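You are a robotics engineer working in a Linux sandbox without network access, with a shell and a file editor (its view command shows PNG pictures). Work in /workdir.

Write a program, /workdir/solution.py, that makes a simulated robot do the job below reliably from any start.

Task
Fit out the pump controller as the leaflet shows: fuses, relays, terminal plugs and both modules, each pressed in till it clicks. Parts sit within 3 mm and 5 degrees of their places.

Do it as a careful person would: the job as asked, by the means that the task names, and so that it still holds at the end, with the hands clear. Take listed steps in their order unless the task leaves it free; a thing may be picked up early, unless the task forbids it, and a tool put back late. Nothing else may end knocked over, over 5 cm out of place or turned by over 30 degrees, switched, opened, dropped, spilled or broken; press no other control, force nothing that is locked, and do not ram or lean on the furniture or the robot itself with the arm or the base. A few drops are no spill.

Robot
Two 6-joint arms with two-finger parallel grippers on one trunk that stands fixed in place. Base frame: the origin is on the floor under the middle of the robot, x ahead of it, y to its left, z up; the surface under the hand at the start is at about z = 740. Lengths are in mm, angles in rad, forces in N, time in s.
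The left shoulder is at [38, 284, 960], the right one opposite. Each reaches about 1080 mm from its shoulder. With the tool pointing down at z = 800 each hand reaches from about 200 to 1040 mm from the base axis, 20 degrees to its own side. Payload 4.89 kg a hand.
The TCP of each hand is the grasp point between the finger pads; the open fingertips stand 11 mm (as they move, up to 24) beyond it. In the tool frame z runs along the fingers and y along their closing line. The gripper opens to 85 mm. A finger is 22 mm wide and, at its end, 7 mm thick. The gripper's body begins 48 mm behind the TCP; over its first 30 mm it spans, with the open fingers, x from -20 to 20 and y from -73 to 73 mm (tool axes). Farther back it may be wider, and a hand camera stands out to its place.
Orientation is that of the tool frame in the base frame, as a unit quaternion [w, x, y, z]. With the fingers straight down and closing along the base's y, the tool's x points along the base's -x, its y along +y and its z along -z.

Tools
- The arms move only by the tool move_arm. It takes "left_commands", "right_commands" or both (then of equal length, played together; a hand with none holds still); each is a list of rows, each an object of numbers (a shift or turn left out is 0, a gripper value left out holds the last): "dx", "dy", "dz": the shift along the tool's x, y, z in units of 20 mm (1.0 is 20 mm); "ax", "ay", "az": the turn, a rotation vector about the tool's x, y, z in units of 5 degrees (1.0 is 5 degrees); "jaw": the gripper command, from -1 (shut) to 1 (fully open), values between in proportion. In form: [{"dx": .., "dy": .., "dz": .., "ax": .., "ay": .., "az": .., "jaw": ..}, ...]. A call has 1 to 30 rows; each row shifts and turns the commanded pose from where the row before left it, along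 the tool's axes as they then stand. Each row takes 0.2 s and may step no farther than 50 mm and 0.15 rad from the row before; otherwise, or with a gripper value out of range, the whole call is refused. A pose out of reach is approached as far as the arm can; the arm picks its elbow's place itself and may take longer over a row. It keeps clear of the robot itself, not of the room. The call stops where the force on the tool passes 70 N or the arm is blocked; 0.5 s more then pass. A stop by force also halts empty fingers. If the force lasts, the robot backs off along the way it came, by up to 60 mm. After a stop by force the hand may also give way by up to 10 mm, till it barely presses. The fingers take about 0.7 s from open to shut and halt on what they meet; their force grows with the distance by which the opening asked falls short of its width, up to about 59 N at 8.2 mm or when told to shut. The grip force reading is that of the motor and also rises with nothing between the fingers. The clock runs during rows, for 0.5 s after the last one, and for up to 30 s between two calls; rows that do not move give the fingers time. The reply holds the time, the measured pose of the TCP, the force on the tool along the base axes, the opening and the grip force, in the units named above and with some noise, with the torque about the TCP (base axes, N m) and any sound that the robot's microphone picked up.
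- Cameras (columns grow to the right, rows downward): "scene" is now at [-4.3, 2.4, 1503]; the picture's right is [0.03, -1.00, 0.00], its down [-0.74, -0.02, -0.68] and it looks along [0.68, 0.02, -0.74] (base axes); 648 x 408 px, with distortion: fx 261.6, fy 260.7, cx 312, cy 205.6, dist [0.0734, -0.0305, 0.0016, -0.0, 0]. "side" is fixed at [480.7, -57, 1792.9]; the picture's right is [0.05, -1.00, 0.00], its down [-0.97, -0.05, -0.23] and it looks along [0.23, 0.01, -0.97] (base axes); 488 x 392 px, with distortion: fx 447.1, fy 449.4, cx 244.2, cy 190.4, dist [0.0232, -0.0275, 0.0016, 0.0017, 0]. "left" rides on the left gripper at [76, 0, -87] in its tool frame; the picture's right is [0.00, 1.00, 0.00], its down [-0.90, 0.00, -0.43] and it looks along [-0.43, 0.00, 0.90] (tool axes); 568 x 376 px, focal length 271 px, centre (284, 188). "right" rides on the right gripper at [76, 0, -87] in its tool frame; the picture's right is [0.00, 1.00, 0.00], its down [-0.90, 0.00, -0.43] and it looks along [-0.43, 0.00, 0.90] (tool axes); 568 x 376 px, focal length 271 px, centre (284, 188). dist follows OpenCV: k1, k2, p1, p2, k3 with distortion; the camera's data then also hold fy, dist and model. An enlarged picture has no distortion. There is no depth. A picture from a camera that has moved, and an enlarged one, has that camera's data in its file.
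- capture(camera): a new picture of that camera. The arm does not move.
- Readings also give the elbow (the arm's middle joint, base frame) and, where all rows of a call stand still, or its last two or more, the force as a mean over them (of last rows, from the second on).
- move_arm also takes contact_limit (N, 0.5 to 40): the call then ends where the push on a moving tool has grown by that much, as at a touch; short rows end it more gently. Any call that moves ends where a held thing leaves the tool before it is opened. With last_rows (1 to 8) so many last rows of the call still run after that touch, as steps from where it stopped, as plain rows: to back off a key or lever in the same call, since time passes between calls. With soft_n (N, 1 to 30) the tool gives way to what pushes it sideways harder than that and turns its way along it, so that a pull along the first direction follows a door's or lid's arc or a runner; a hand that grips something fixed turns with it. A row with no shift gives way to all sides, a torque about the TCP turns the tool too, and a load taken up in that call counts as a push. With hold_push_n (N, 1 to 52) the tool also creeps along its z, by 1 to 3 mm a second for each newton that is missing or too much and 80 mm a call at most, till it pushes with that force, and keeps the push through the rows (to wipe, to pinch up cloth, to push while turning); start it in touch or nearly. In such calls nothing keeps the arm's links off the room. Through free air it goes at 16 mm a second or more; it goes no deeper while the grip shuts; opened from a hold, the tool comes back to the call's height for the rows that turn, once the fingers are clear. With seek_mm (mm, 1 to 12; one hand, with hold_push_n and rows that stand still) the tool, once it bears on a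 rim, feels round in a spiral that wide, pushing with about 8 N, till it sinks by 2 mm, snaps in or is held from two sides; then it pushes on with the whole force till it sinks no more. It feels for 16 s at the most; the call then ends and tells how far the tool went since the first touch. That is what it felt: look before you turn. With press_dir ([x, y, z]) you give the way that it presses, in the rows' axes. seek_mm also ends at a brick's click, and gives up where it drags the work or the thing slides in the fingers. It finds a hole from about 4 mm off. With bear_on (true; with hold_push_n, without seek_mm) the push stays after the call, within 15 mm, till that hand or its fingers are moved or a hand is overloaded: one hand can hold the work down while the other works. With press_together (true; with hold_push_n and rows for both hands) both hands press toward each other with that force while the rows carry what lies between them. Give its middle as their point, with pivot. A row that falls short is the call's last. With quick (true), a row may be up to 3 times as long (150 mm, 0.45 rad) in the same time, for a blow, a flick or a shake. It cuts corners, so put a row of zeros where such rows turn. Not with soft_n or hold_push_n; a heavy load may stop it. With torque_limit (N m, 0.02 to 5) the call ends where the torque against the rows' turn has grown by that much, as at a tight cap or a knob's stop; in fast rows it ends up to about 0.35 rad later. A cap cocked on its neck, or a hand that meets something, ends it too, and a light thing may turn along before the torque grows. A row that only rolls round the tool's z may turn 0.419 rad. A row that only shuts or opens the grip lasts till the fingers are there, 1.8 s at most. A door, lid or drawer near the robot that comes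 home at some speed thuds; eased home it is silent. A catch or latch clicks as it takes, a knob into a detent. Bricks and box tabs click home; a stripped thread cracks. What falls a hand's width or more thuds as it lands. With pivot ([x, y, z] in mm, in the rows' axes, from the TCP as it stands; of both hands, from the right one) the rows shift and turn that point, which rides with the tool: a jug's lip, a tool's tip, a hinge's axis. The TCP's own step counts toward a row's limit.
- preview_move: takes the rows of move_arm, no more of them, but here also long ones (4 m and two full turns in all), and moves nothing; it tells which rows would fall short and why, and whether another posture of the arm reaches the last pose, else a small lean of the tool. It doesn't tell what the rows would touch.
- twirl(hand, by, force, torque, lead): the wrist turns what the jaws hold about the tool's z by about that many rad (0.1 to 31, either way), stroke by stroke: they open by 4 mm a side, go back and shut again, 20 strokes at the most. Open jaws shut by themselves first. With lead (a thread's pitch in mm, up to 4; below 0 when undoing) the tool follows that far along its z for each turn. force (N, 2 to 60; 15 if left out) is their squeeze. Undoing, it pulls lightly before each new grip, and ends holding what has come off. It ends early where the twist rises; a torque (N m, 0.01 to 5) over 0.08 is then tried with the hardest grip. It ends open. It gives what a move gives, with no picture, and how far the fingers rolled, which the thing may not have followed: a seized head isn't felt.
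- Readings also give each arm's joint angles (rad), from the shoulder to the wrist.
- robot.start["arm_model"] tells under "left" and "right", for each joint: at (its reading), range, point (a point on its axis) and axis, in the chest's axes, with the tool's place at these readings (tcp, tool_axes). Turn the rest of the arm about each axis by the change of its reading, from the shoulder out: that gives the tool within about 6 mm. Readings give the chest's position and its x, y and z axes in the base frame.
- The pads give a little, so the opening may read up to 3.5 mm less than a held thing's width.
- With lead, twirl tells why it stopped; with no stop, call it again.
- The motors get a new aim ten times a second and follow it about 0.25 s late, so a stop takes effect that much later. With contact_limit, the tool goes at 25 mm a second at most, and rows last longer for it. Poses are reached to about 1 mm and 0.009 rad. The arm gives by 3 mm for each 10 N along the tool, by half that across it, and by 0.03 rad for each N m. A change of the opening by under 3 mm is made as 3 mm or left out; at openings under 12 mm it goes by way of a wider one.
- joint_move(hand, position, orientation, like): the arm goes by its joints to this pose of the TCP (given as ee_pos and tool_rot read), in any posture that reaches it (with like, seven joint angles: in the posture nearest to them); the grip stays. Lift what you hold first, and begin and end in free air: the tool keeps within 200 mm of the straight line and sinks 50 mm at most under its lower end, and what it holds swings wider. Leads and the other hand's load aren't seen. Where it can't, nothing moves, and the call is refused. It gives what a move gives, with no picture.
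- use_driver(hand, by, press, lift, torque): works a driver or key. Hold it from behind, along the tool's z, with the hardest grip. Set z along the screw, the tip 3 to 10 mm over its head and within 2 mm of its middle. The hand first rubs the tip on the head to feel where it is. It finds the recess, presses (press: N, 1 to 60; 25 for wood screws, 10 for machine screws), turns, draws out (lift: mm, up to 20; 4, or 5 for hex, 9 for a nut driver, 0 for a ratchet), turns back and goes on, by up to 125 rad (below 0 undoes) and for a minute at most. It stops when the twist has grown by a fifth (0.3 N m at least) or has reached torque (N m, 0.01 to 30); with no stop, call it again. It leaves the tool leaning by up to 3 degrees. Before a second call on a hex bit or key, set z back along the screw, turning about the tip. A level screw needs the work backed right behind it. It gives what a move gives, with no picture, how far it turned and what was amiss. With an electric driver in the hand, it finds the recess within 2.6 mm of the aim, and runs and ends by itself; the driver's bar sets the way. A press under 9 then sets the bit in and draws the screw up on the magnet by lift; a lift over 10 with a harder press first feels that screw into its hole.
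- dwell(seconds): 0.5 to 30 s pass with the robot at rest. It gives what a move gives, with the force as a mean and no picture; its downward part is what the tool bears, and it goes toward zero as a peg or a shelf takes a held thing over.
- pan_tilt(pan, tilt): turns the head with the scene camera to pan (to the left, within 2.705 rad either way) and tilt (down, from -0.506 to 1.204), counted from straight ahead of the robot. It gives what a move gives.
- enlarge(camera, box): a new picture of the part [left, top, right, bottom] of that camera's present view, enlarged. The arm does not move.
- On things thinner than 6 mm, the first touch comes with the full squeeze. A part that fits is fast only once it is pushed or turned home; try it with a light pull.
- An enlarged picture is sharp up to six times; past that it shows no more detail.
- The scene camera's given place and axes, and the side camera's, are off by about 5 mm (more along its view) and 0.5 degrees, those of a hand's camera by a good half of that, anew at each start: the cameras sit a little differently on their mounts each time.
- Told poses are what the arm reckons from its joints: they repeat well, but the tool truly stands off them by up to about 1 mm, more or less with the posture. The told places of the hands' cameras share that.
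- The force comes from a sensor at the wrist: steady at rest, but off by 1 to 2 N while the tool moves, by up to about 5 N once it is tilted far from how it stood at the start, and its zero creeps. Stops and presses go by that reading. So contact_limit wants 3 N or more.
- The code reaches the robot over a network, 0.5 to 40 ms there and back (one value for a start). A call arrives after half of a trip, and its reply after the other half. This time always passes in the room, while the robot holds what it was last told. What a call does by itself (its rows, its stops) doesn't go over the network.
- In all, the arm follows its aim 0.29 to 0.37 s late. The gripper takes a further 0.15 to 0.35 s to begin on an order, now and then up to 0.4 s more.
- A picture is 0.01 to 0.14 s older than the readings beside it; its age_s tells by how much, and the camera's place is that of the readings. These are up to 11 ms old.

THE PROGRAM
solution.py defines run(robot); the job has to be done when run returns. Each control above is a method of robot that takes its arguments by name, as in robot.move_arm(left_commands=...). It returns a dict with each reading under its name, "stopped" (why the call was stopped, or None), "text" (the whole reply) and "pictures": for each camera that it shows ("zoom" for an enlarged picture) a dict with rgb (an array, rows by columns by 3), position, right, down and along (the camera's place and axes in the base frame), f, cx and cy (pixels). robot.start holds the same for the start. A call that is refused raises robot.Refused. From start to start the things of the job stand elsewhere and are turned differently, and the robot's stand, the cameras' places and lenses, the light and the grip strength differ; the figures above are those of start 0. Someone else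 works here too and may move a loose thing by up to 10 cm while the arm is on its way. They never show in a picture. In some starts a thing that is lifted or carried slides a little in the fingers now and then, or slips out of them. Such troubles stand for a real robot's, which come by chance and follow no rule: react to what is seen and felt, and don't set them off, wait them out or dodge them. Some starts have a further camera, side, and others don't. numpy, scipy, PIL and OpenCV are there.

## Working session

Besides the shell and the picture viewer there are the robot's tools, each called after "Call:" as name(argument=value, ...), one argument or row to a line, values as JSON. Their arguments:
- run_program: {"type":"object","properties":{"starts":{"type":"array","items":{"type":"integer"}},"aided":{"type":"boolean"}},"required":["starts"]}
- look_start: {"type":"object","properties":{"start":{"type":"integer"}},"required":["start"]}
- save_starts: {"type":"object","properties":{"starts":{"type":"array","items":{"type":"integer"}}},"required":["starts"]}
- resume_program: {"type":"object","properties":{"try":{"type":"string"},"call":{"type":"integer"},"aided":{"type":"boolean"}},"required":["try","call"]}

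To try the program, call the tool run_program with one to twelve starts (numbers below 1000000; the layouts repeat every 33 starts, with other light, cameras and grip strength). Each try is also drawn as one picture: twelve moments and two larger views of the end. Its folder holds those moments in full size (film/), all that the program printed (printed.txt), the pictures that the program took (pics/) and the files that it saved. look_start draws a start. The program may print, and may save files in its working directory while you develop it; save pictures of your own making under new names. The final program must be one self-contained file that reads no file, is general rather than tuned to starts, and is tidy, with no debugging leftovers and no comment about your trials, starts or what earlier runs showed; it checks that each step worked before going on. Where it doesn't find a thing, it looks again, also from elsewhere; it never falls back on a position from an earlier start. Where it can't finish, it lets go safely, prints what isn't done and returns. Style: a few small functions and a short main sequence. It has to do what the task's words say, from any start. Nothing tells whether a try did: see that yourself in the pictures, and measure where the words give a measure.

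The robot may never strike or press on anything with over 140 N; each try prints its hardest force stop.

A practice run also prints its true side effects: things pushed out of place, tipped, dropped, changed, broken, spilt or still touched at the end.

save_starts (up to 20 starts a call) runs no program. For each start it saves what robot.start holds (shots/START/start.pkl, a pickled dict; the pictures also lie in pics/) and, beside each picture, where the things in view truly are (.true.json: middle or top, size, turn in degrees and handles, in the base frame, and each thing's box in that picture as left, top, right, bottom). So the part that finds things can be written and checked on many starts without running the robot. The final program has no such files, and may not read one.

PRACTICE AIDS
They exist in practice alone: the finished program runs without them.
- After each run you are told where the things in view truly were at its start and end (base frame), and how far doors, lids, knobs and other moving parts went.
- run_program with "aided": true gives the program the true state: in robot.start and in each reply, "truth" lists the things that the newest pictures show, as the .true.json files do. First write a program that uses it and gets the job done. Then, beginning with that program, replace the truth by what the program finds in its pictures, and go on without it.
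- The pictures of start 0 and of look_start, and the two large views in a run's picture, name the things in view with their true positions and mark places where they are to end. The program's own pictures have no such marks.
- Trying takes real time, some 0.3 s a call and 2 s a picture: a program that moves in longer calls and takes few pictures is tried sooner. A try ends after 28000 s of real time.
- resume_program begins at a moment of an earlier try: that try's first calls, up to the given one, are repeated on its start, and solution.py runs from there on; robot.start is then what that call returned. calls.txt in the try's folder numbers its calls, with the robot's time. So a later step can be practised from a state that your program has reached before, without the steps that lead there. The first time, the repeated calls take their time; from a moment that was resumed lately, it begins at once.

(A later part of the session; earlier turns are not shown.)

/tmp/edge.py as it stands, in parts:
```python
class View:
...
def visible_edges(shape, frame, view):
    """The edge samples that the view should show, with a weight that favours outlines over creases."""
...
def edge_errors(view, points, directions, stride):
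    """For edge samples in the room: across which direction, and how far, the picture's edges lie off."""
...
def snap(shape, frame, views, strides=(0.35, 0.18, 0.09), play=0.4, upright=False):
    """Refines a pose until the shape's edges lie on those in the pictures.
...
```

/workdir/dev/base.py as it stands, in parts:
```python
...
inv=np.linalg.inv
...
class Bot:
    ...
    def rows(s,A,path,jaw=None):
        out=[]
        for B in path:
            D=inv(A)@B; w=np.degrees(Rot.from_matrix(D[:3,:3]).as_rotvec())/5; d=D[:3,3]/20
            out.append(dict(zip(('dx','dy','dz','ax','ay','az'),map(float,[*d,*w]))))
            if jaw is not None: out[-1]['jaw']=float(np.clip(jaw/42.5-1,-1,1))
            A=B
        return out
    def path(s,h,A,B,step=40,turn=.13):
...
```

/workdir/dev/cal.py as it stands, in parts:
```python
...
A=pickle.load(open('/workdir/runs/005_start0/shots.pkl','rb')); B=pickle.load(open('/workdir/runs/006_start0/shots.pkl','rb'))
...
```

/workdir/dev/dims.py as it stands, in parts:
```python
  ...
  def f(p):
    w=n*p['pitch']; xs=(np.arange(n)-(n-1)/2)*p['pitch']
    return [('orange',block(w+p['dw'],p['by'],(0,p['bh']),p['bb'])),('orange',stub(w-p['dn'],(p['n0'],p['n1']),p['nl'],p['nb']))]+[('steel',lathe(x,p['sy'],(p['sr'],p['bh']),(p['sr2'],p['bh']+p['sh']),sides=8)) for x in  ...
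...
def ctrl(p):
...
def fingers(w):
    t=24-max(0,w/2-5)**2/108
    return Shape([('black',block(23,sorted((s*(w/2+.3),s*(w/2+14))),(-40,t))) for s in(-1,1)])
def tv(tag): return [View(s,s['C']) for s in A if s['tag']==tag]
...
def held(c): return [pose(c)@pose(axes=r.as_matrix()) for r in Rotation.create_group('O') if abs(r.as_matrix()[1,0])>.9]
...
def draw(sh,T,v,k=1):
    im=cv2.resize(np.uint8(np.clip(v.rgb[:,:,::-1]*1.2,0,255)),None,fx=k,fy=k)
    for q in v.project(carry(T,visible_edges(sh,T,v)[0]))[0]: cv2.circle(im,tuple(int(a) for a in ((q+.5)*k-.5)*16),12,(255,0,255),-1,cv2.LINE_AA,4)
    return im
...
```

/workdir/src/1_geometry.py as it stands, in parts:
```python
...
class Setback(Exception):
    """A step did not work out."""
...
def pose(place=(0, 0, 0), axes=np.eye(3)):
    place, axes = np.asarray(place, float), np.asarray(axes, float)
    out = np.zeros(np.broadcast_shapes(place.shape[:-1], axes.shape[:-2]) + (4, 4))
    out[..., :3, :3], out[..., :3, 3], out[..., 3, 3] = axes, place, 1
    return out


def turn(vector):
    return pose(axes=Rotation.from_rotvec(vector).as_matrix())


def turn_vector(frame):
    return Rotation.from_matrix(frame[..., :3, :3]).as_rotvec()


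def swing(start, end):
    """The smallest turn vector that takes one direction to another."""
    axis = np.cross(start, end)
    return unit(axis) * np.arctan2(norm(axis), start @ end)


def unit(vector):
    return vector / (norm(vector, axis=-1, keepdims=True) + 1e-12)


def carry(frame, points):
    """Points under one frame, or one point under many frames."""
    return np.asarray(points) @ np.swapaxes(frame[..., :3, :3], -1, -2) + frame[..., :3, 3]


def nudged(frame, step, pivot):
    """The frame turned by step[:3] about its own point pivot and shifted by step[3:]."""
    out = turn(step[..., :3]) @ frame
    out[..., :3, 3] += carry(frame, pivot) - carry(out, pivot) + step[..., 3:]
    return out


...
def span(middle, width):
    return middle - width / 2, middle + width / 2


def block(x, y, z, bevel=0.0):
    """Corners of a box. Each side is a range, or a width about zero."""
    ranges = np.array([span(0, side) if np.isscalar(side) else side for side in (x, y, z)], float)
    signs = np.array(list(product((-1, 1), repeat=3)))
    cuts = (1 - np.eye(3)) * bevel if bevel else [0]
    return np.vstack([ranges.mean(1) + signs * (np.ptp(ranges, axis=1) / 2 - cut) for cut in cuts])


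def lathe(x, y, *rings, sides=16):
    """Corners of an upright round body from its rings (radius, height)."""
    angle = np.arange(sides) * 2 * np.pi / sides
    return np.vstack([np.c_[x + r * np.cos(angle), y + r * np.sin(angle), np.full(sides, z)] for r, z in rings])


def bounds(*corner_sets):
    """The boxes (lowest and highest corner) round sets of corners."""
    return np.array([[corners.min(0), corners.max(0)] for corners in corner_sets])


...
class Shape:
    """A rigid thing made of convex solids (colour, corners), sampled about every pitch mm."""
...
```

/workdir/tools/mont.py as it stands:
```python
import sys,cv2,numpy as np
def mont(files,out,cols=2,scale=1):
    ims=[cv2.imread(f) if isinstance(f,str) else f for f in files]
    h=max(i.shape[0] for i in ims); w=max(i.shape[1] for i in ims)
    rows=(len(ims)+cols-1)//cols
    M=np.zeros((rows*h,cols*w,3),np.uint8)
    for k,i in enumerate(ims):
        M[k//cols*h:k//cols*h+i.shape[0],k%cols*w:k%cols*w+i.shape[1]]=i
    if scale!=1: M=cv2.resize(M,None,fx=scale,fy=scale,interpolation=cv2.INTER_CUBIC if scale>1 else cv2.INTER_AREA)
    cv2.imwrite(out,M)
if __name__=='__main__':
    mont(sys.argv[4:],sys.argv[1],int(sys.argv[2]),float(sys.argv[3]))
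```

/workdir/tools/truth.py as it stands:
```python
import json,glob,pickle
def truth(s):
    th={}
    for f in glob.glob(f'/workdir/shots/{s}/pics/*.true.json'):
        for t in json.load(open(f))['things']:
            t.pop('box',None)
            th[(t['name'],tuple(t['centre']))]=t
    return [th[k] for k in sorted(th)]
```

View /tmp/m.png

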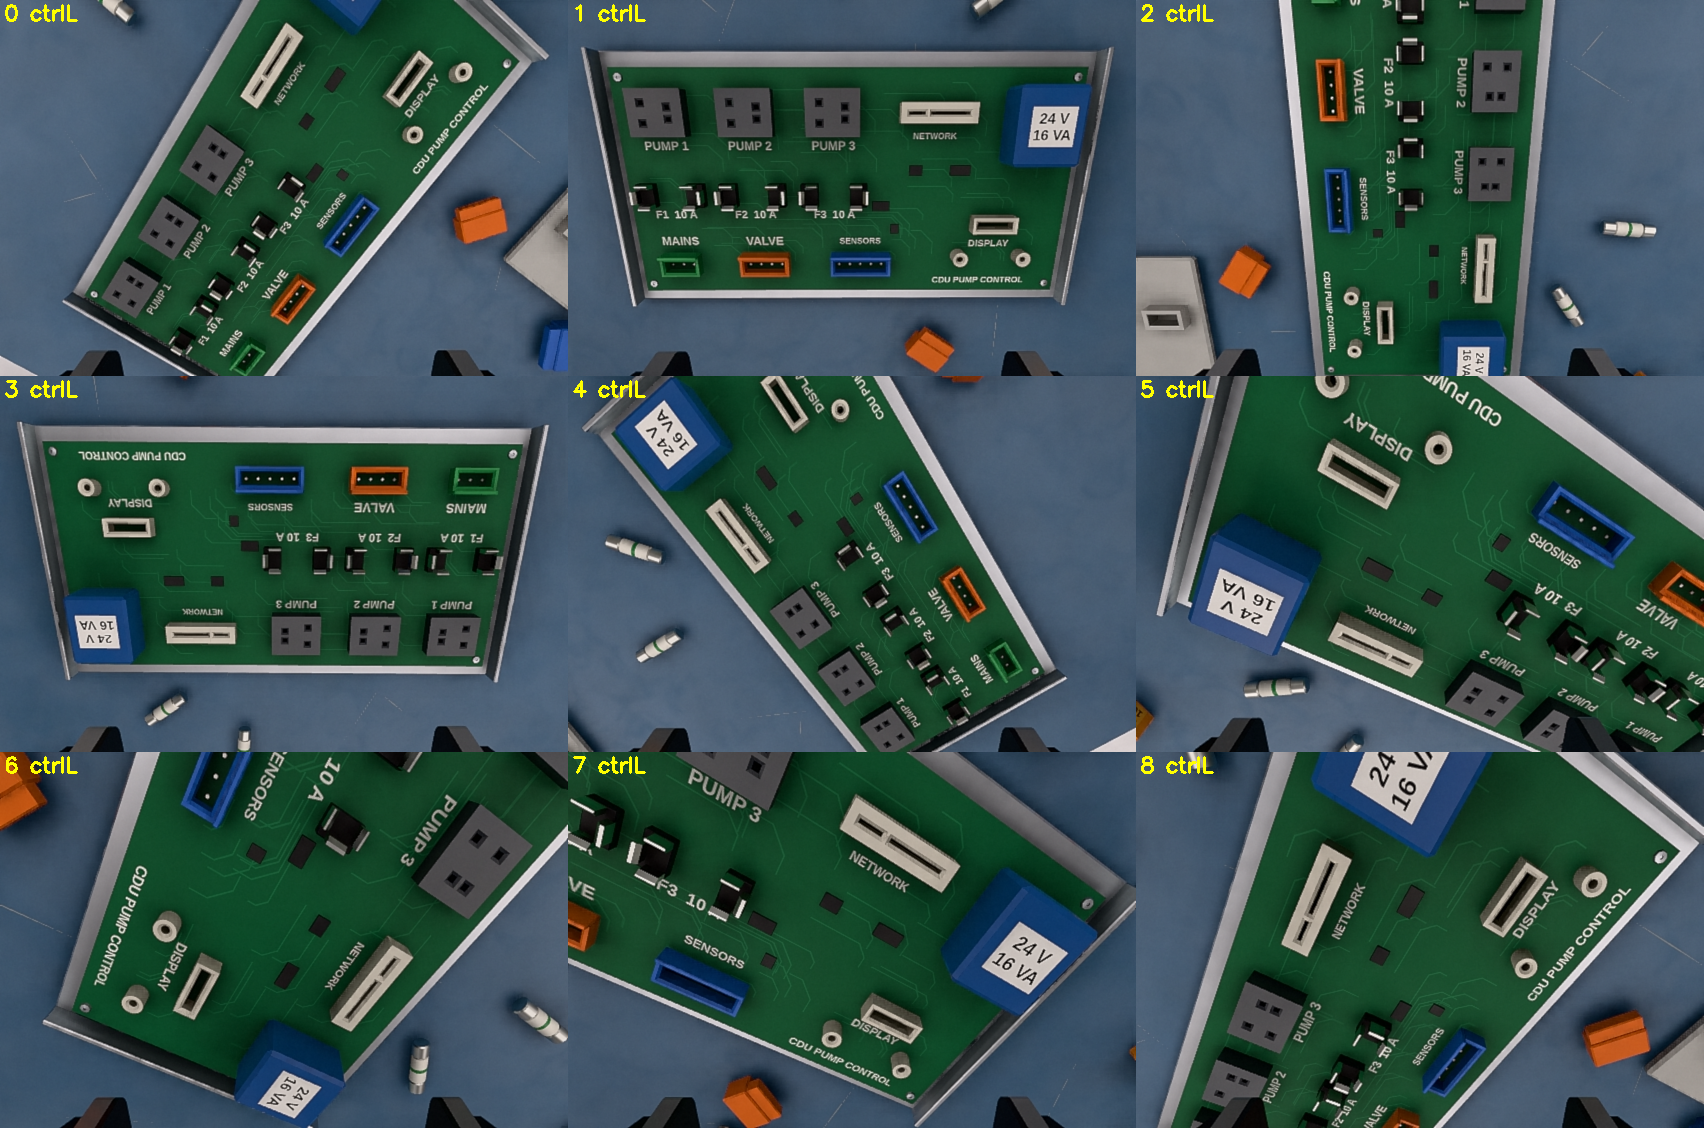

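```bash
cd /workdir && export OMP_NUM_THREADS=1 && cat > /tmp/t1.py <<'E'
import sys; sys.path.insert(0,'dev')
from dims import *
import cal
pc=json.load(open('dev/dims_ctrl.json'))
vs=[View(s,s['C']) for s in B[:9]+A[60:]]
sh=Shape(ctrl(pc)); T=snap(sh,pose((653.1,-34.4,740)),vs,(1,.5,.3))[0]; print(T.round(3))
def tray(p): return ctrl(pc)+[('s',block(320,170,(0,p['f'])))]+[('s',block(sorted((s*160,s*(160-p['t']))),170,(0,p['h']))) for s in(-1,1)]
def sc(sh,T,v):
    pts,d,w=visible_edges(sh,T,v)
    a,e,m=edge_errors(v,carry(T,pts),d@T[:3,:3].T,.3); return (m*w*np.exp(-(e/.7)**2)).sum()-.2*w.sum()
def opt(f,p,T,vs,rngs,re=False):
    for rng in rngs:
        if re: T=snap(Shape(f(p)),T,vs,(1,.5,.3),upright=True)[0]
        for k in p:
            c=[p[k]+d for d in np.linspace(-rng,rng,9) if p[k]<=0 or p[k]+d>.3]; v=[sum(sc(s,T,v) for v in vs) for s in [Shape(f({**p,k:a})) for a in c]]; p[k]=round(float(c[int(np.argmax(v))]),2)
        print(p,max(v),flush=True)
    return T
p=dict(f=3,t=3,h=25); opt(tray,p,T,vs,[8,2])
ims=[draw(Shape(tray(p),8),T,vs[i],1.5) for i in (1,6)]
def nest(x,y,w,d,h,t): return [('g',block(span(x,w),span(y,d),(10,h))),('b',block(span(x,w-2*t),span(y,d-2*t),(11,h+.05)))]
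def left(p): return [('g',block(170,190,(0,10),p['b']))]+sum([nest(x,p['y'],p['w'],p['d'],p['h'],p['t']) for x in(-55,0,55)],[])+[('g',block(span(x+s*p['fx'],p['fw']),span(p['fy'],p['fd']),(10,p['fh']))) for x in(-55,0,55) for s in(-1,1)]
def right(p): return [('g',block(170,190,(0,10),p['b']))]+sum([nest(x,p['y'],p['w']+7.62*n,p['d'],p['h'],p['t']) for x,n in((p['x0'],3),(p['x1'],4),(p['x2'],5))],[])+nest(p['nx'],p['ny'],p['nw'],p['nd'],p['nh'],p['t'])+[('g',block(span(p['dx'],p['dw']),span(p['dy'],p['dd']),(9,p['dh']),1))]
sys.path.insert(0,'tools'); from truth import truth
vl=tv('boardL'); p=dict(b=2,y=50,w=27,d=24,h=20,t=3,fx=14,fw=8,fy=-40,fd=18,fh=20)
T=opt(left,p,pose((709,310,740))@turn(Z*np.radians(-99)),vl,[3,2,1],1); print(T.round(2)); ims+=[draw(Shape(left(p),8),T,vl[i],1.5) for i in (1,2)]
vr=tv('boardR'); p=dict(b=2,y=-50,w=6,d=16,h=20,t=3,x0=-59,x1=-7,x2=54,nx=-47,ny=40,nw=47,nd=13,nh=20,dx=44,dw=34,dy=35,dd=25,dh=22)
sh=Shape(right(p)); r=[snap(sh,pose((x,y,740))@turn(Z*np.radians(-88)),vr,(3,2,1,.5),upright=True) for x in(780,795,810) for y in(-300,-285,-270)]
T=opt(right,p,max(r,key=lambda a:a[1])[0],vr,[6,3,1],1); print(T.round(2)); ims+=[draw(Shape(right(p),8),T,vr[i],1.5) for i in (1,2)]
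mont(ims,'/tmp/m.png',2)
E
python3 /tmp/t1.py; python3 -c "
import sys; sys.path.insert(0,'tools')
from truth import truth
for s in (1,2,21):
  for t in truth(s):
    if 'pump' not in t['name'] and 'plug' not in t['name'] and 'module' not in t['name']: print(s,t)
"
```

```text
[[  1.     0.    -0.   653.09]
 [ -0.     1.     0.   -34.39]
 [  0.    -0.     1.   739.3 ]
 [  0.     0.     0.     1.  ]]
{'f': 7.0, 't': 1.0, 'h': 23.0} 22393.68008906579
{'f': 6.5, 't': 0.5, 'h': 23.0} 22897.190389040232
{'b': 0.5, 'y': 50.0, 'w': 27.0, 'd': 23.25, 'h': 21.5, 't': 3.0, 'fx': 15.5, 'fw': 8.0, 'fy': -40.0, 'fd': 17.25, 'fh': 22.25} 3070.673236529367
{'b': 0.5, 'y': 50.0, 'w': 27.0, 'd': 22.75, 'h': 22.0, 't': 3.0, 'fx': 15.5, 'fw': 8.0, 'fy': -40.0, 'fd': 17.25, 'fh': 22.25} 3152.771977861232
{'b': 0.5, 'y': 50.0, 'w': 27.0, 'd': 22.75, 'h': 22.0, 't': 3.25, 'fx': 15.25, 'fw': 7.75, 'fy': -40.0, 'fd': 17.25, 'fh': 21.5} 3209.6675248182155
[[ -0.16   0.99   0.   709.21]
 [ -0.99  -0.16   0.   309.28]
 [  0.    -0.     1.   740.  ]
 [  0.     0.     0.     1.  ]]
{'b': 0.5, 'y': -50.0, 'w': 6.0, 'd': 16.0, 'h': 21.5, 't': 3.0, 'x0': -59.0, 'x1': -7.0, 'x2': 54.0, 'nx': -48.5, 'ny': 40.0, 'nw': 47.0, 'nd': 11.5, 'nh': 21.5, 'dx': 44.0, 'dw': 32.5, 'dy': 35.0, 'dd': 25.0, 'dh': 22.0} 2624.0965300963803
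{'b': 0.5, 'y': -50.0, 'w': 4.5, 'd': 16.0, 'h': 21.5, 't': 3.0, 'x0': -59.0, 'x1': -7.0, 'x2': 52.5, 'nx': -47.75, 'ny': 40.0, 'nw': 45.5, 'nd': 11.5, 'nh': 22.25, 'dx': 42.5, 'dw': 32.5, 'dy': 35.0, 'dd': 25.0, 'dh': 22.75} 2812.281259080213
{'b': 0.5, 'y': -50.0, 'w': 4.5, 'd': 15.75, 'h': 21.25, 't': 3.25, 'x0': -59.25, 'x1': -7.25, 'x2': 52.25, 'nx': -47.75, 'ny': 40.0, 'nw': 46.0, 'nd': 12.0, 'nh': 22.0, 'dx': 42.5, 'dw': 32.75, 'dy': 35.25, 'dd': 24.5, 'dh': 22.75} 3009.934694701158
[[  -0.      1.     -0.    800.17]
 [  -1.     -0.      0.   -285.65]
 [   0.      0.      1.    740.  ]
 [   0.      0.      0.      1.  ]]
1 {'name': 'parts board', 'centre': [730.0, -226.0, 751.0], 'size': [170.0, 190.0, 22.0], 'yaw': -98.0, 'tilt': 0, 'foot_top_z': [740.0, 762.0]}
1 {'name': 'parts board', 'centre': [845.0, 342.0, 751.0], 'size': [170.0, 190.0, 22.0], 'yaw': -77.0, 'tilt': 0, 'foot_top_z': [740.0, 762.0]}
1 {'name': 'stock carton', 'centre': [780.0, 580.0, 770.0], 'size': [160.0, 120.0, 60.0], 'yaw': -87.0, 'tilt': 0, 'foot_top_z': [740.0, 800.0]}
2 {'name': 'parts board', 'centre': [739.0, 306.0, 751.0], 'size': [170.0, 190.0, 22.0], 'yaw': -55.0, 'tilt': 0, 'foot_top_z': [740.0, 762.0]}
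2 {'name': 'parts board', 'centre': [810.0, -282.0, 751.0], 'size': [170.0, 190.0, 22.0], 'yaw': -91.0, 'tilt': 0, 'foot_top_z': [740.0, 762.0]}
21 {'name': 'parts board', 'centre': [688.0, -198.0, 751.0], 'size': [170.0, 190.0, 22.0], 'yaw': -100.0, 'tilt': 0, 'foot_top_z': [740.0, 762.0]}
21 {'name': 'parts board', 'centre': [777.0, 384.0, 751.0], 'size': [170.0, 190.0, 22.0], 'yaw': -91.0, 'tilt': 0, 'foot_top_z': [740.0, 762.0]}
21 {'name': 'stock carton', 'centre': [712.0, 620.0, 770.0], 'size': [160.0, 120.0, 60.0], 'yaw': -83.0, 'tilt': 0, 'foot_top_z': [740.0, 800.0]}
```

View /tmp/m.png

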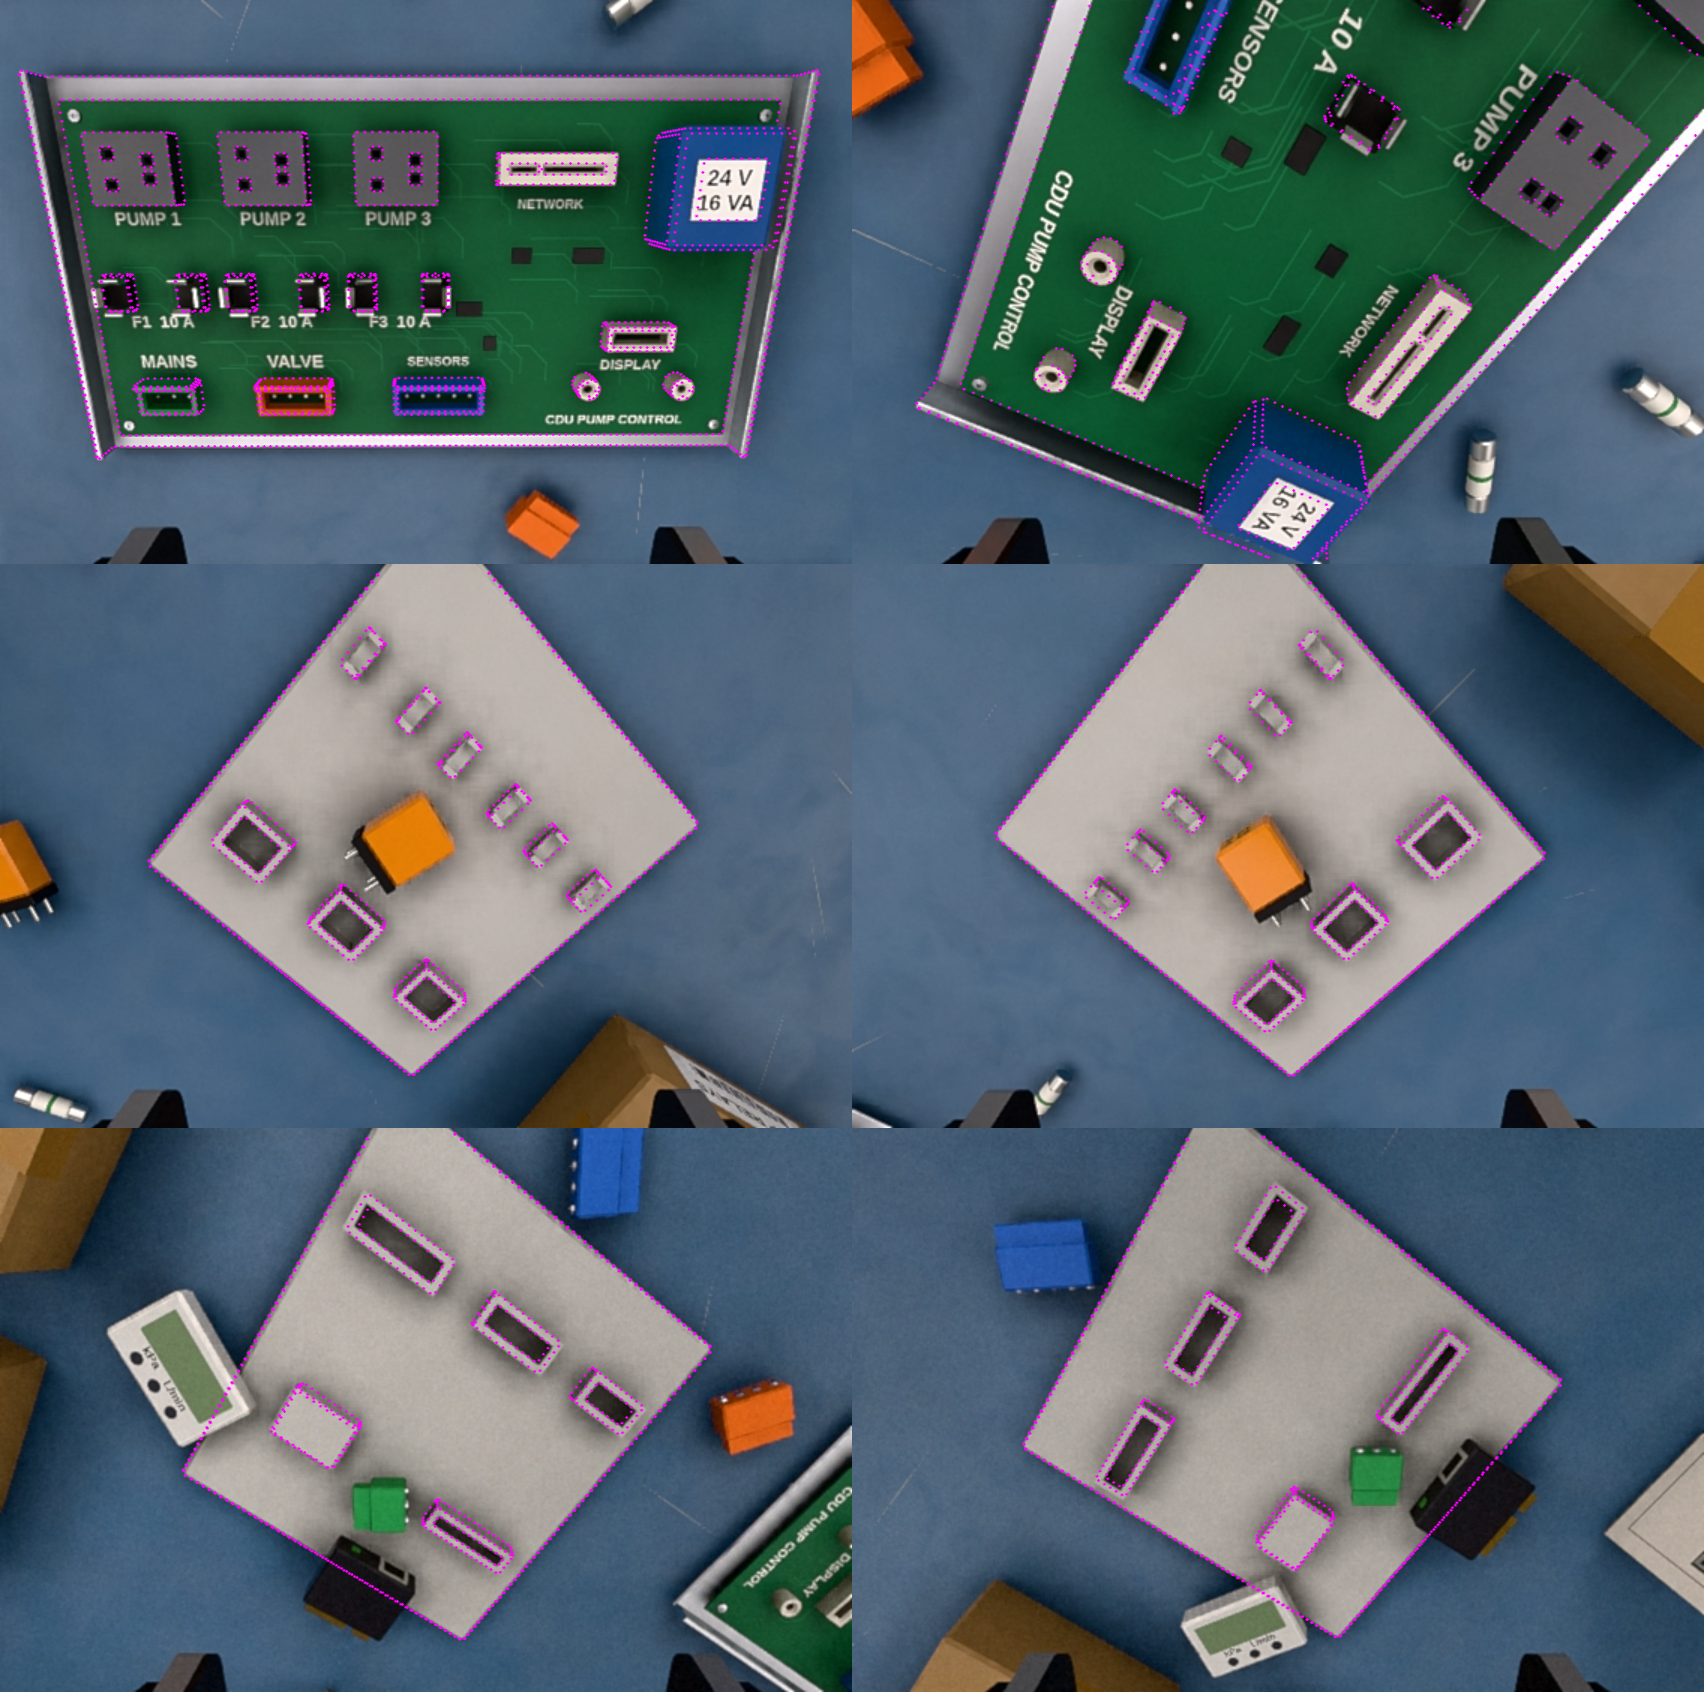

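```bash
cd /workdir && python3 -c "
import pickle,numpy as np
for s in range(0,33,3):
    r=pickle.load(open(f'shots/{s}/start.pkl','rb'))
    if s==0:
        print(r.keys()); print(r['arm_model']['right']); print({k:v for k,v in r['pictures']['scene'].items() if k!='rgb'}); print({k:v for k,v in r['pictures']['left'].items() if k!='rgb'})
    print(s,r['chest position'],r['chest axes'][0],r['head pan, tilt'],r['left_ee_pos'],r['right_ee_pos'],[(k,p['f'],p['rgb'].shape[:2]) for k,p in r['pictures'].items()], r['arm_model']['right']['joints'][0]['point'] if 'joints' in r['arm_model']['right'] else '')
"; cat runs/003_start0/pics/001_zoom.json; cat runs/003_start0/calls.txt | head -5; head -c 2500 runs/007_start0/printed.txt; python3 -c "
import sys; sys.path.insert(0,'tools')
from truth import truth
for s in range(33):
  for t in truth(s):
    if 'leaf' in t['name'] or 'card' in t['name']: print(s,t)
" | head -5
```

```text
dict_keys(['stopped', 'text', 'time', 'left_ee_pos', 'left_tool_rot', 'left_contact_force', 'left_torque', 'left_opening', 'left_grasp_force', 'left_joint angles', 'left_elbow', 'right_ee_pos', 'right_tool_rot', 'right_contact_force', 'right_torque', 'right_opening', 'right_grasp_force', 'right_joint angles', 'right_elbow', 'chest position', 'chest axes', 'head pan, tilt', 'pictures', 'arm_model'])
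{'at': [0.16563, 0.00175, 0.0, 1.69908, 1.70065, 1.57132, 0.16563], 'range': [[-2.96706, 2.96706], [-1.65806, 1.95477], [0.0, 0.0], [0.03491, 2.86234], [-1.15192, 4.76475], [-2.96706, 2.96706], [-3.05433, 3.05433]], 'point': [[60.0, -420.0, 0.0], [37.3, -283.9, 0.0], [37.3, -283.9, 0.0], [59.6, -413.0, 425.0], [443.0, -348.9, 374.2], [422.0, -223.6, 374.2], [520.7, -207.2, 274.2]], 'axis': [[0.0, 0.0, 1.0], [-0.1649, 0.9863, 0.0], [0.0, 0.0, 0.0], [-0.1649, 0.9863, 0.0], [0.1649, -0.9863, 0.0], [-0.9863, -0.1649, 0.0002], [-0.0001, -0.0006, -1.0]], 'slides': [False, False, False, False, False, False, False], 'tcp': [520.6, -207.3, 132.1], 'tool_axes': [[-1.0, 0.0001, 0.0001], [0.0001, 1.0, -0.0006], [-0.0001, -0.0006, -1.0]]}
{'position': array([  -4.3,    2.4, 1503. ]), 'right': array([ 0.0301, -0.9995,  0.    ]), 'down': array([-0.7356, -0.0221, -0.677 ]), 'along': array([ 0.6767,  0.0203, -0.736 ]), 'f': 261.6, 'cx': 312.0, 'cy': 205.6, 'fy': 260.7, 'dist': array([ 0.0734, -0.0305,  0.0016, -0.    ,  0.    ]), 'model': 'radial', 'age_s': 0.054}
{'position': array([ 443.1,  210.3, 1114.9]), 'right': array([ 0.e+00,  1.e+00, -9.e-04]), 'down': array([9.024e-01, 4.000e-04, 4.309e-01]), 'along': array([ 4.309e-01, -8.000e-04, -9.024e-01]), 'f': 270.6, 'cx': 284.0, 'cy': 188.0, 'age_s': 0.049}
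0 [0.0, 0.1, 960.1] [1.0, 0.0, 0.0] [0.03, 0.827] [519.3, 210.5, 1027.4] [520.5, -207.2, 1092.2] [('scene', 261.6, (408, 648)), ('right', 270.6, (376, 568)), ('left', 270.6, (376, 568)), ('side', 447.1, (392, 488))] 
3 [0.0, -0.2, 959.9] [1.0, 0.0, 0.0] [0.26, 0.834] [508.3, 429.8, 1020.8] [642.3, -151.8, 1021.1] [('scene', 266.6, (408, 648)), ('right', 270.6, (376, 568)), ('left', 270.6, (376, 568)), ('side', 362.3, (392, 488))] 
6 [-0.1, 0.0, 960.1] [1.0, 0.0, 0.0] [-0.154, 0.73] [576.9, 285.9, 1037.1] [519.6, -209.6, 1071.8] [('scene', 324.1, (408, 648)), ('right', 270.6, (376, 568)), ('left', 270.6, (376, 568)), ('side', 356.5, (392, 488))] 
9 [0.2, 0.1, 959.9] [1.0, 0.0, 0.0] [0.033, 0.792] [546.2, 233.1, 1051.1] [678.9, -272.3, 992.0] [('scene', 312.9, (408, 648)), ('right', 270.6, (376, 568)), ('left', 270.6, (376, 568)), ('side', 398.0, (392, 488))] 
12 [0.0, -0.1, 960.1] [1.0, 0.0, 0.0] [0.143, 0.831] [634.7, 462.3, 1075.1] [658.1, -187.1, 1041.1] [('scene', 269.6, (408, 648)), ('right', 270.6, (376, 568)), ('left', 270.6, (376, 568)), ('side', 533.9, (392, 488))] 
15 [0.1, 0.1, 959.9] [1.0, 0.0, 0.0] [0.0, 0.792] [723.2, 312.6, 1003.9] [650.9, -267.8, 1079.3] [('scene', 270.0, (408, 648)), ('right', 270.6, (376, 568)), ('left', 270.6, (376, 568)), ('side', 426.8, (392, 488))] 
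18 [-0.2, 0.1, 959.9] [1.0, 0.0004, 0.0] [-0.264, 0.766] [530.7, 179.4, 1043.0] [683.1, -327.9, 1037.3] [('scene', 260.3, (408, 648)), ('right', 270.6, (376, 568)), ('left', 270.6, (376, 568)), ('side', 453.8, (392, 488))] 
21 [0.2, -0.0, 960.1] [1.0, 0.0, 0.0] [0.084, 0.817] [571.8, 342.5, 1004.1] [592.3, -142.3, 1061.7] [('scene', 316.3, (408, 648)), ('right', 270.6, (376, 568)), ('left', 270.6, (376, 568)), ('side', 343.5, (392, 488))] 
24 [0.0, -0.0, 960.0] [1.0, 0.0004, 0.0] [0.047, 0.798] [517.6, 215.4, 1092.1] [727.3, -322.6, 987.8] [('scene', 336.5, (408, 648)), ('right', 270.6, (376, 568)), ('left', 270.6, (376, 568)), ('side', 431.2, (392, 488))] 
27 [0.2, 0.1, 960.0] [1.0, 0.0, 0.0] [0.075, 0.768] [513.2, 357.1, 991.5] [549.1, -110.9, 1035.4] [('scene', 311.6, (408, 648)), ('right', 270.6, (376, 568)), ('left', 270.6, (376, 568)), ('side', 423.9, (392, 488))] 
30 [-0.1, -0.2, 960.1] [1.0, 0.0004, 0.0] [-0.042, 0.806] [683.0, 367.1, 994.5] [662.5, -311.0, 987.6] [('scene', 309.6, (408, 648)), ('right', 270.6, (376, 568)), ('left', 270.6, (376, 568)), ('side', 481.3, (392, 488))] 
{"position": [-4.3, 2.4, 1503.0], "right": [0.0301, -0.9995, 0.0], "down": [-0.7356, -0.0221, -0.677], "along": [0.6767, 0.0203, -0.736], "f": 1450.2, "cx": 239.1, "cy": 662.8, "age_s": 0.028}1 0.0 s enlarge
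2 0.1 s enlarge
3 0.1 s enlarge
4 0.1 s enlarge
5 0.1 s enlarge
go right 11 real 2.0 t 2.9 err [ 0.1 -0.4 -0.4] [-0.11 -0.11  0.  ] None F [-0.2, -0.3, 0.8] op 0.0 47.6 []
{'dx': 0.0} 1 {} moved [0.  0.  0.1] dt 0.8 [0.001, 0.0, 1.0, 0.001] [-0.2, -0.4, 0.9] None z 800.5
{'dx': 0.0} 1 {} moved [ 0.   0.  -0.1] dt 0.8 [0.001, 0.0, 1.0, 0.001] [-0.2, -0.5, 0.7] None z 800.4
{'dx': 0.015} 1 {} moved [0.  0.  0.1] dt 0.8 [0.001, 0.0, 1.0, 0.001] [-0.4, -0.5, 0.6] None z 800.5
{'dx': 0.015} 1 {} moved [ 0.   0.  -0.1] dt 0.9 [0.001, 0.0, 1.0, 0.001] [-0.4, -0.5, 0.9] None z 800.4
{'dx': 0.015} 1 {} moved [0.  0.  0.1] dt 0.8 [0.001, 0.0, 1.0, 0.001] [-0.3, -0.2, 0.9] None z 800.5
{'dx': 0.015} 1 {} moved [-1.1 -0.4  0. ] dt 0.8 [0.001, 0.0, 1.0, 0.001] [-0.4, -0.2, 0.8] None z 800.5
{'dx': -0.015} 1 {} moved [0.  0.  0.1] dt 0.8 [0.001, 0.0, 1.0, 0.001] [-0.6, -0.1, 0.9] None z 800.6
{'dx': -0.015} 1 {} moved [1.  0.2 0. ] dt 0.9 [0.001, 0.0, 1.0, 0.001] [-0.6, -0.3, 0.7] None z 800.6
{'dx': -0.015} 1 {} moved [-0.1 -0.1  0. ] dt 0.8 [0.001, 0.0, 1.0, 0.001] [-0.4, -0.1, 0.7] None z 800.6
{'dx': -0.015} 1 {} moved [0. 0. 0.] dt 0.8 [0.001, 0.0, 1.0, 0.001] [-0.5, 0.1, 0.6] None z 800.6
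{'dx': 0.05} 1 {} moved [-1.   0.1 -0.1] dt 0.8 [0.001, 0.0, 1.0, 0.001] [-0.4, 0.4, 0.5] None z 800.5
{'dx': -0.05} 1 {} moved [1.1 0.2 0. ] dt 0.9 [0.001, 0.0, 1.0, 0.001] [-0.4, -0.1, 0.0] None z 800.5
{'dx': 0.25} 1 {} moved [-4.6 -0.1 -0.4] dt 0.8 [0.001, 0.0, 1.0, 0.001] [-0.1, -0.3, 0.3] None z 800.1
{'dx': -0.25} 1 {} moved [5.3 0.3 0.1] dt 0.8 [0.0, 0.0, 1.0, 0.001] [-0.3, 0.0, 0.0] None z 800.2
{'dx': 0.0} 1 {} moved [-0.1  0.  -0.1] dt 0.9 [0.001, 0.0, 1.0, 0.001] [-0.2, -0.1, 0.0] None z 800.1
{'dy': 0.015} 1 {} moved [0. 0. 0.] dt 0.8 [0.001, 0.0, 1.0, 0.001] [-0.1, -0.1, 0.0] None z 800.1
{'dy': 0.015} 1 {} moved [0.  0.7 0.1] dt 0.8 [0.001, 0.0, 1.0, 0.001] [-0.3, -0.2, 0.0] None z 800.2
{'dy': -0.015} 1 {} moved [0. 0. 0.] dt 0.8 [0.001, 0.0, 1.0, 0.001] [-0.4, 0.2, 0.0] None z 800.2
{'dy': -0.015} 1 {} moved [-0.2 -0.8  0.1] dt 0.9 [0.001, 0.0, 1.0, 0.001] [-0.2, -0.2, 0.2] None z 800.3
{'dy': 0.1} 1 {} moved [0.3 1.9 0. ] dt 0.8 [0.001, 0.0, 1.0, 0.001] [-0.3, 0.0, 0.1] None z 800.3
{'dy': -0.1} 1 {} moved [ 0.1 -2.1 -0.1] dt 0.8 [0.001, 0.0, 1.0, 0.002] [-0.1, 0.0, 0.2] None z 800.2
{'ay': 0.06} 1 {} moved [-0.2  0.   0. ] dt 0.8 [-0.004, 0.0, 1.0, 0.001] [-0.2, 0.4, -0.7] None z 800.2
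{'ay': 0.06} 1 {} moved [0.2 0.  0. ] dt 0.9 [-0.003, 0.0, 1.0, 0.001] [-0.3, 0.1, -0.5] None z 800.2
{'ay': -0.06} 1 {} moved [0. 0. 0.] dt
```

```bash
cd /workdir && grep -h -i -m2 "leaflet" runs/00*/printed.txt start0/pics/*.json shots/0/pics/*.json | cut -c1-400 | head; cat > src/2_models.py <<'E'

# ---------------------------------------------------------------- models

def tongue(x, y, length, taper):
    """Corners of a tapered tongue that hangs below z = 0."""
    root = block(x, y, (taper - length, 0))
    return np.vstack([root, (root - np.sign(root - root.mean(0)) * taper) * (X + Y) - length * Z])


def peg(x, y, radius, length):
    return lathe(x, y, (radius, 0), (radius, radius / 2 - length), (0.7 * radius, -length), sides=12)


def socket(colour, x, y, size, heights, *holes):
    """A block about (x, y) with dark holes (x, y, width, depth) in its top."""
    top = heights[1] + 0.03
    return [(colour, block(span(x, size[0]), span(y, size[1]), heights))] + [
        ("hole", block(span(x + a, width), span(y + b, depth), (top - 1, top))) for a, b, width, depth in holes]


def fuse():
    def rod(*rings):
        return lathe(0, 0, *rings, sides=24)[:, ::-1]
    caps = [("steel", rod((5.08, side * 9.3), (5.08, side * 18.2), (4.3, side * 19))) for side in (-1, 1)]
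    return Shape([("white", rod((4.93, -9.3), (4.93, 9.3))), ("green", rod((5, -1.33), (5, 1.33))), *caps], 1.6)


def relay():
    cover, base = block(27.6, 21.6, (5, 36), 1.5), block(28, 22, (0, 5), 0.5)
    pins = [peg(x, y, 1.3, 8) for x, y in RELAY_PINS]
    return Shape([("amber", cover), ("black", base)] + [("steel", pin) for pin in pins],
                 boxes=[np.vstack([cover, base]), np.vstack(pins)])


def plug(colour, poles):
    body, nose = block(POLE * poles, 16.5, (0, 16.45), 1), tongue(POLE * poles - 2, (-3.05, 6.2), 8.5, 0.75)
    solids = [(colour, body), (colour, nose)]
    for x in (np.arange(poles) - (poles - 1) / 2) * POLE:
        solids += [("steel", lathe(x, -0.9, (2.4, 16.45), (1.95, 17.35), sides=8)),
                   ("black", block(span(x, 4.6), (-8.35, -7), (4.25, 10.5)))]
    return Shape(solids, 2.6, [body, nose])


def network_module():
    body, tabs = block(46, 18, (0, 36), 1.2), [tongue(x, 1.65, 8, 0.4) for x in ((-19, -9), (-5, 19))]
    marks = [("white", block((-17.1, -0.9), 14.1, (35, 36.4))), ("black", block((-15, -3), 10.2, (35, 36.5))),
             ("green", block((10.9, 15.1), 4.2, (35, 36.55))), ("white", block(36.3, (-9.1, -8), (12, 22)))]
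    return Shape([("black", body)] + [("gold", tab) for tab in tabs] + marks, boxes=[body, np.vstack(tabs)])


def display_module():
    body, connector = block(56.1, 38.1, (0, 14.3), 1.5), tongue(24, (9.55, 14.45), 8.4, 1.1)
    pegs = [peg(x, -12, 1.8, 9.9) for x in (-22, 22)]
    face = [("screen", block(44.6, (-4.1, 13.9), (13, 14.5)))]
    face += [("black", lathe(x, -12.7, (2.9, 13), (2.9, 14.5))) for x in (-12.7, 0, 12.7)]
    return Shape([("white", body), ("black", connector)] + [("white", one) for one in pegs] + face,
                 boxes=[body, connector, *pegs])


def controller():
    solids = [("steel", block(320, 170, (0, 6))), ("board", block(300, 150, (14.4, 16)))]
    solids += [("steel", block(span(x, 3), 170, (0, 23.5))) for x in (-158.5, 158.5)]
    for x in BAYS:
        solids += socket("slate", x, 48, (34, 28), (16, 28), *[(a, b, 5.3, 5.3) for a, b in RELAY_PINS])
        solids += [("black", block(span(x + a, 12.1), span(-4, 16), (16, 23), 0.6)) for a in (-16.5, 16.5)]
    for colour, poles, x in HEADERS:
        width = POLE * poles
        solids += socket(colour, x, -54, (width + 4.1, 13.2), (16, 25.5), (0, 0, width + 0.75, 10.8))
        solids += [(colour, block(span(x, width + 4.1), (-47.4, -45.3), (16, 29.6), 0.4))]
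    solids += socket("white", 56.8, 48, (48.1, 12.1), (16, 27), (-14, 0, 12.8, 4.3), (7, 0, 26.7, 4.3))
    solids += socket("white", 100, -24, (30.1, 11.1), (16, 27), (0, 0, 27.3, 7.75))
    for x in (78, 122):
        solids += [("white", lathe(x, -48, (5.15, 16), (5.15, 27))), ("hole", lathe(x, -48, (3.45, 26), (3.45, 27.03)))]
    solids += [("blue", block((100, 144), (18, 62), (14, 45.5), 2)), ("white", block((109.4, 134.6), (28.8, 51.2), (44, 45.6)))]
    clips = [block(span(x + a, 12), span(-4, 15), (16, 32.3)) for x in BAYS for a in (-17, 17)]
    return Shape(solids, 7, [corners for colour, corners in solids if colour not in ("hole", "black")] + clips)


def parts_board(nests, stands):
    solids = [("grey", block(170, 190, (0, 10)))]
    for x, y, width, depth in nests:
        solids += socket("grey", x, y, (width, depth), (10, 22), (0, 0, width - 6.4, depth - 6.4))
    solids += [("grey", block(span(x, width), span(y, depth), (10, 22))) for x, y, width, depth in stands]
    return Shape(solids, 8, [corners for colour, corners in solids if colour != "hole"])


def fingertip(opening):
    """How far the fingertips stand beyond the TCP."""
    return np.sqrt(57 ** 2 - (opening / 2 - 6) ** 2) - 33


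def hand_boxes(narrow, wide):
    """The room that a hand takes, in its tool frame, at all openings from narrow to wide."""
    inner, outer, front, back = narrow / 2, wide / 2, fingertip(max(narrow, 12)), fingertip(wide)
    finger = [block(22, (inner, outer + 7), (back - 38, front)), block(16, (inner, outer + 13), (back - 40, front - 4.5)),
              block(28, (inner, outer + 31), (back - 62, front - 39)),
              block(36, (inner * 2 / 3, outer * 2 / 3 + 45), (back - 68, front - 56))]
    return bounds(*finger, *[corners * (1, -1, 1) for corners in finger], block(40, 124 + wide / 3.85, (-100, -44)),
                  block(84, 84, (-290, -100)), block((-56, -30), 36, (-121, -84)), block((36, 99), 28, (-128, -83)))


POLE = 7.62
BAYS = (-120, -65, -10)
RELAY_PINS = ((-8, 6), (-8, -6), (8, 3.5), (8, -3.5))
HEADERS = (("green", 3, -120), ("orange", 4, -60), ("blue", 5, 8))
FUSE, RELAY, NETWORK, DISPLAY, CONTROLLER = fuse(), relay(), network_module(), display_module(), controller()
PARTS_BOARDS = (
    parts_board([(x, 50, 27, 23) for x in (-55, 0, 55)], [(x + a, -40, 8, 17) for x in (-55, 0, 55) for a in (-15, 15)]),
    parts_board([(-59.2, -50, 27.3, 16), (-7.2, -50, 35, 16), (52.3, -50, 42.5, 16), (-47.7, 40, 46, 12)], [(42.5, 35, 33, 25)]))
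CARTON = Shape([("carton", block(160, 120, (0, 60)))], 12)
LEAFLET = Shape([("white", block((0, 5), 420, (0, 324)))], 20)
TABLE = Shape([("table", block((380, 1400), 2400, (TABLE_Z - 40, TABLE_Z)))], 100)
WRIST = bounds(block((-160, 60), 90, 90), block((-145, -55), (-200, 0), 90))

# The leaflet's steps: each part's name, shape and seat on the controller.
STEPS = ([("fuse", FUSE, (x, -4, 28)) for x in BAYS],
         [("relay", RELAY, (x, 48, 28)) for x in BAYS],
         [(colour + " plug", plug(colour, poles), (x, -55.55, 25.5)) for colour, poles, x in HEADERS],
         [("network module", NETWORK, (56.8, 48, 27))],
         [("display module", DISPLAY, (100, -36, 27))])

E
cat > src/4_arms.py <<'E'

# ---------------------------------------------------------------- arms

DOWN = np.diag([-1.0, 1, -1])


class Arm:
    """One arm with its hand and its hand camera."""

    def __init__(self, robot, side, bench):
        self.robot, self.side, self.bench, self.sign = robot, side, bench, 1 if side == "right" else -1
        self.held, self.grip, self.clicks = None, None, 0
        self.read(robot.start)
        self.lens = robot.start["pictures"][side]
        self.mount, self.mount_error = inv(self.tool) @ camera_frame(self.lens), np.eye(4)
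        self.rest = pose((430, -600 * self.sign, 1000), DOWN)

    def read(self, reply):
        w, *xyz = reply[self.side + "_tool_rot"]
        self.tool = pose(reply[self.side + "_ee_pos"], Rotation.from_quat([*xyz, w]).as_matrix())
        self.force, self.opening = np.array(reply[self.side + "_contact_force"]), reply[self.side + "_opening"]
        self.clicks += "click" in reply["text"]

    def posture(self, tools):
        """For poses of the tool: the reach to spare, the last joint's angle and the frame of the wrist."""
        along = tools[..., :3, 2]
        centre = tools[..., :3, 3] - 242 * along
        spoke = centre - (60, -420 * self.sign, 960)
        heading = np.arctan2(spoke[..., 1], spoke[..., 0])
        heading -= self.sign * np.arcsin(134 / np.maximum(norm(spoke[..., :2], axis=-1), 134))
        across = np.stack([-np.sin(heading), np.cos(heading), 0 * heading], -1)
        link = unit(np.cross(along, across))
        stretch = norm(spoke - 100 * link - 134 * self.sign * across, axis=-1)
        roll = np.arctan2((link * tools[..., :3, 1]).sum(-1), -(link * tools[..., :3, 0]).sum(-1))
        spare = np.minimum.reduce([815 - stretch, stretch - 260, (3.03 - abs(roll)) * 150])
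        return spare, roll, pose(centre, np.stack([link, across, np.cross(link, across)], -1))

    def room(self, tools, hand=None, without=None):
        """The room round the hand, what it holds and the wrist at each pose; below zero out of reach."""
        spare, _, wrists = self.posture(tools)
        hand = hand_boxes(self.opening, self.opening) if hand is None else hand
        room = np.where(spare > 0, np.inf, -99)
        checks = [(WRIST, wrists, 8), (hand, tools, 0)] + ([(self.held.shape.boxes, tools @ self.grip, 0)] if self.held else [])
        for boxes, frames, margin in checks:
            live = room > -5
            room[live] = np.minimum(room[live], self.bench.room(boxes, frames[live], without or self.held) - margin)
        return room

    def line(self, start, goal, stride=42):
        """The poses of the rows from start to goal, with the last joint turning evenly."""
        lean, rolls = swing(start[:3, 2], goal[:3, 2]), self.posture(np.array([start, goal]))[1]
        count = int(norm(goal[:3, 3] - start[:3, 3]) / stride) + 1
        while True:
            share = np.linspace(0, 1, count + 1)
            tools = nudged(start, np.outer(share, np.r_[lean, goal[:3, 3] - start[:3, 3]]), (0, 0, 0))
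            tools = tools @ turn(np.outer(np.interp(share, (0, 1), rolls) - self.posture(tools)[1], Z))
            widest = norm(turn_vector(inv(tools[:-1]) @ tools[1:]), axis=1).max()
            if widest < 0.145:
                return tools[1:]
            count = int(count * widest / 0.145) + 1

    def follow(self, tools, **options):
        """Runs through the poses and comes to rest. Returns why it stopped short, if it did."""
        steps = inv(np.array([self.tool, *tools[:-1]])) @ tools
        numbers = np.c_[steps[:, :3, 3] / 20, np.degrees(turn_vector(steps)) / 5].tolist()
        return self.send([dict(zip(("dx", "dy", "dz", "ax", "ay", "az"), row)) for row in numbers] + [{"dx": 0}], **options)

    def send(self, rows, **options):
        for first in range(0, len(rows), 30):
            reply = self.robot.move_arm(**{self.side + "_commands": rows[first:first + 30]}, **options)
            self.read(reply)
            if reply["stopped"]:
                break
        return reply["stopped"]

    def shift(self, offset, stride=15, **options):
        return self.follow(self.line(self.tool, pose(offset) @ self.tool, stride), **options)

    def settle(self, goal, slack=0.5):
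        """Makes up for what the last move fell short of the goal."""
        for _ in range(3):
            if apart(self.tool, goal, 60) > slack:
                self.follow(self.line(self.tool, goal, 15))

    def travel(self, goal):
        """Goes to a pose in free air, over whatever stands in the way."""
        ends = np.array([self.tool, goal])
        for level, inward in product((0, 850, 880, 920, 970, 1030), (0, 50)):
            stops = pose(np.outer(np.maximum(level - ends[:, 2, 3], 0), Z) - inward * X) @ ends
            legs = [self.line(a, b) for a, b in zip([ends[0], *stops], [*stops, goal]) if apart(a, b, 60) > 0.01]
            way, crossing = np.concatenate([ends, *legs]), self.line(*stops, 15)
            room = self.room(way)
            wanted = min(18, max(room[:2].min() - 1, apart(*ends, 60) / 3))
            if room.min() >= min(room[:2].min() - 2, 5) and self.room(crossing).min() >= wanted:
                break
        else:
            raise Setback("there is no clear way")
        if legs and (self.follow(way[2:]) or apart(self.tool, goal, 60) > 30):
            raise Setback("the arm did not get there")

    def open_to(self, opening):
        self.send([{"jaw": float(np.clip(opening / 42.5 - 1, -1, 1))}] + [{"dx": 0}])

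    def camera(self, tools):
        return tools @ self.mount @ self.mount_error

    def picture(self, point, radius):
        """An enlarged picture of what lies round a point, and the camera's frame."""
        picture = enlarged(self.robot, self.side, self.lens, self.camera(self.tool), point, radius)
        self.tool = camera_frame(picture) @ inv(self.mount)
        return picture, self.camera(self.tool)

    def lookouts(self, point, distance):
        """Poses of the tool that show a point from about that distance, clear of the fingers."""
        leans = [np.zeros(3)] + [tilt * np.array([np.cos(a), np.sin(a), 0]) for tilt in (0.3, 0.6) for a in np.arange(8) * np.pi / 4]
        turns = (turn(np.array(leans))[:, None] @ turn(np.outer(np.arange(12), Z * np.pi / 6)) @ pose(axes=DOWN)).reshape(-1, 4, 4)
        aims = carry(self.camera(np.eye(4)), np.outer((distance, 1.35 * distance), unit(Z - 0.12 * Y)))
        return np.concatenate([pose(point - carry(turns, aim)) @ turns for aim in aims])

E
```

```text
(no output)
```

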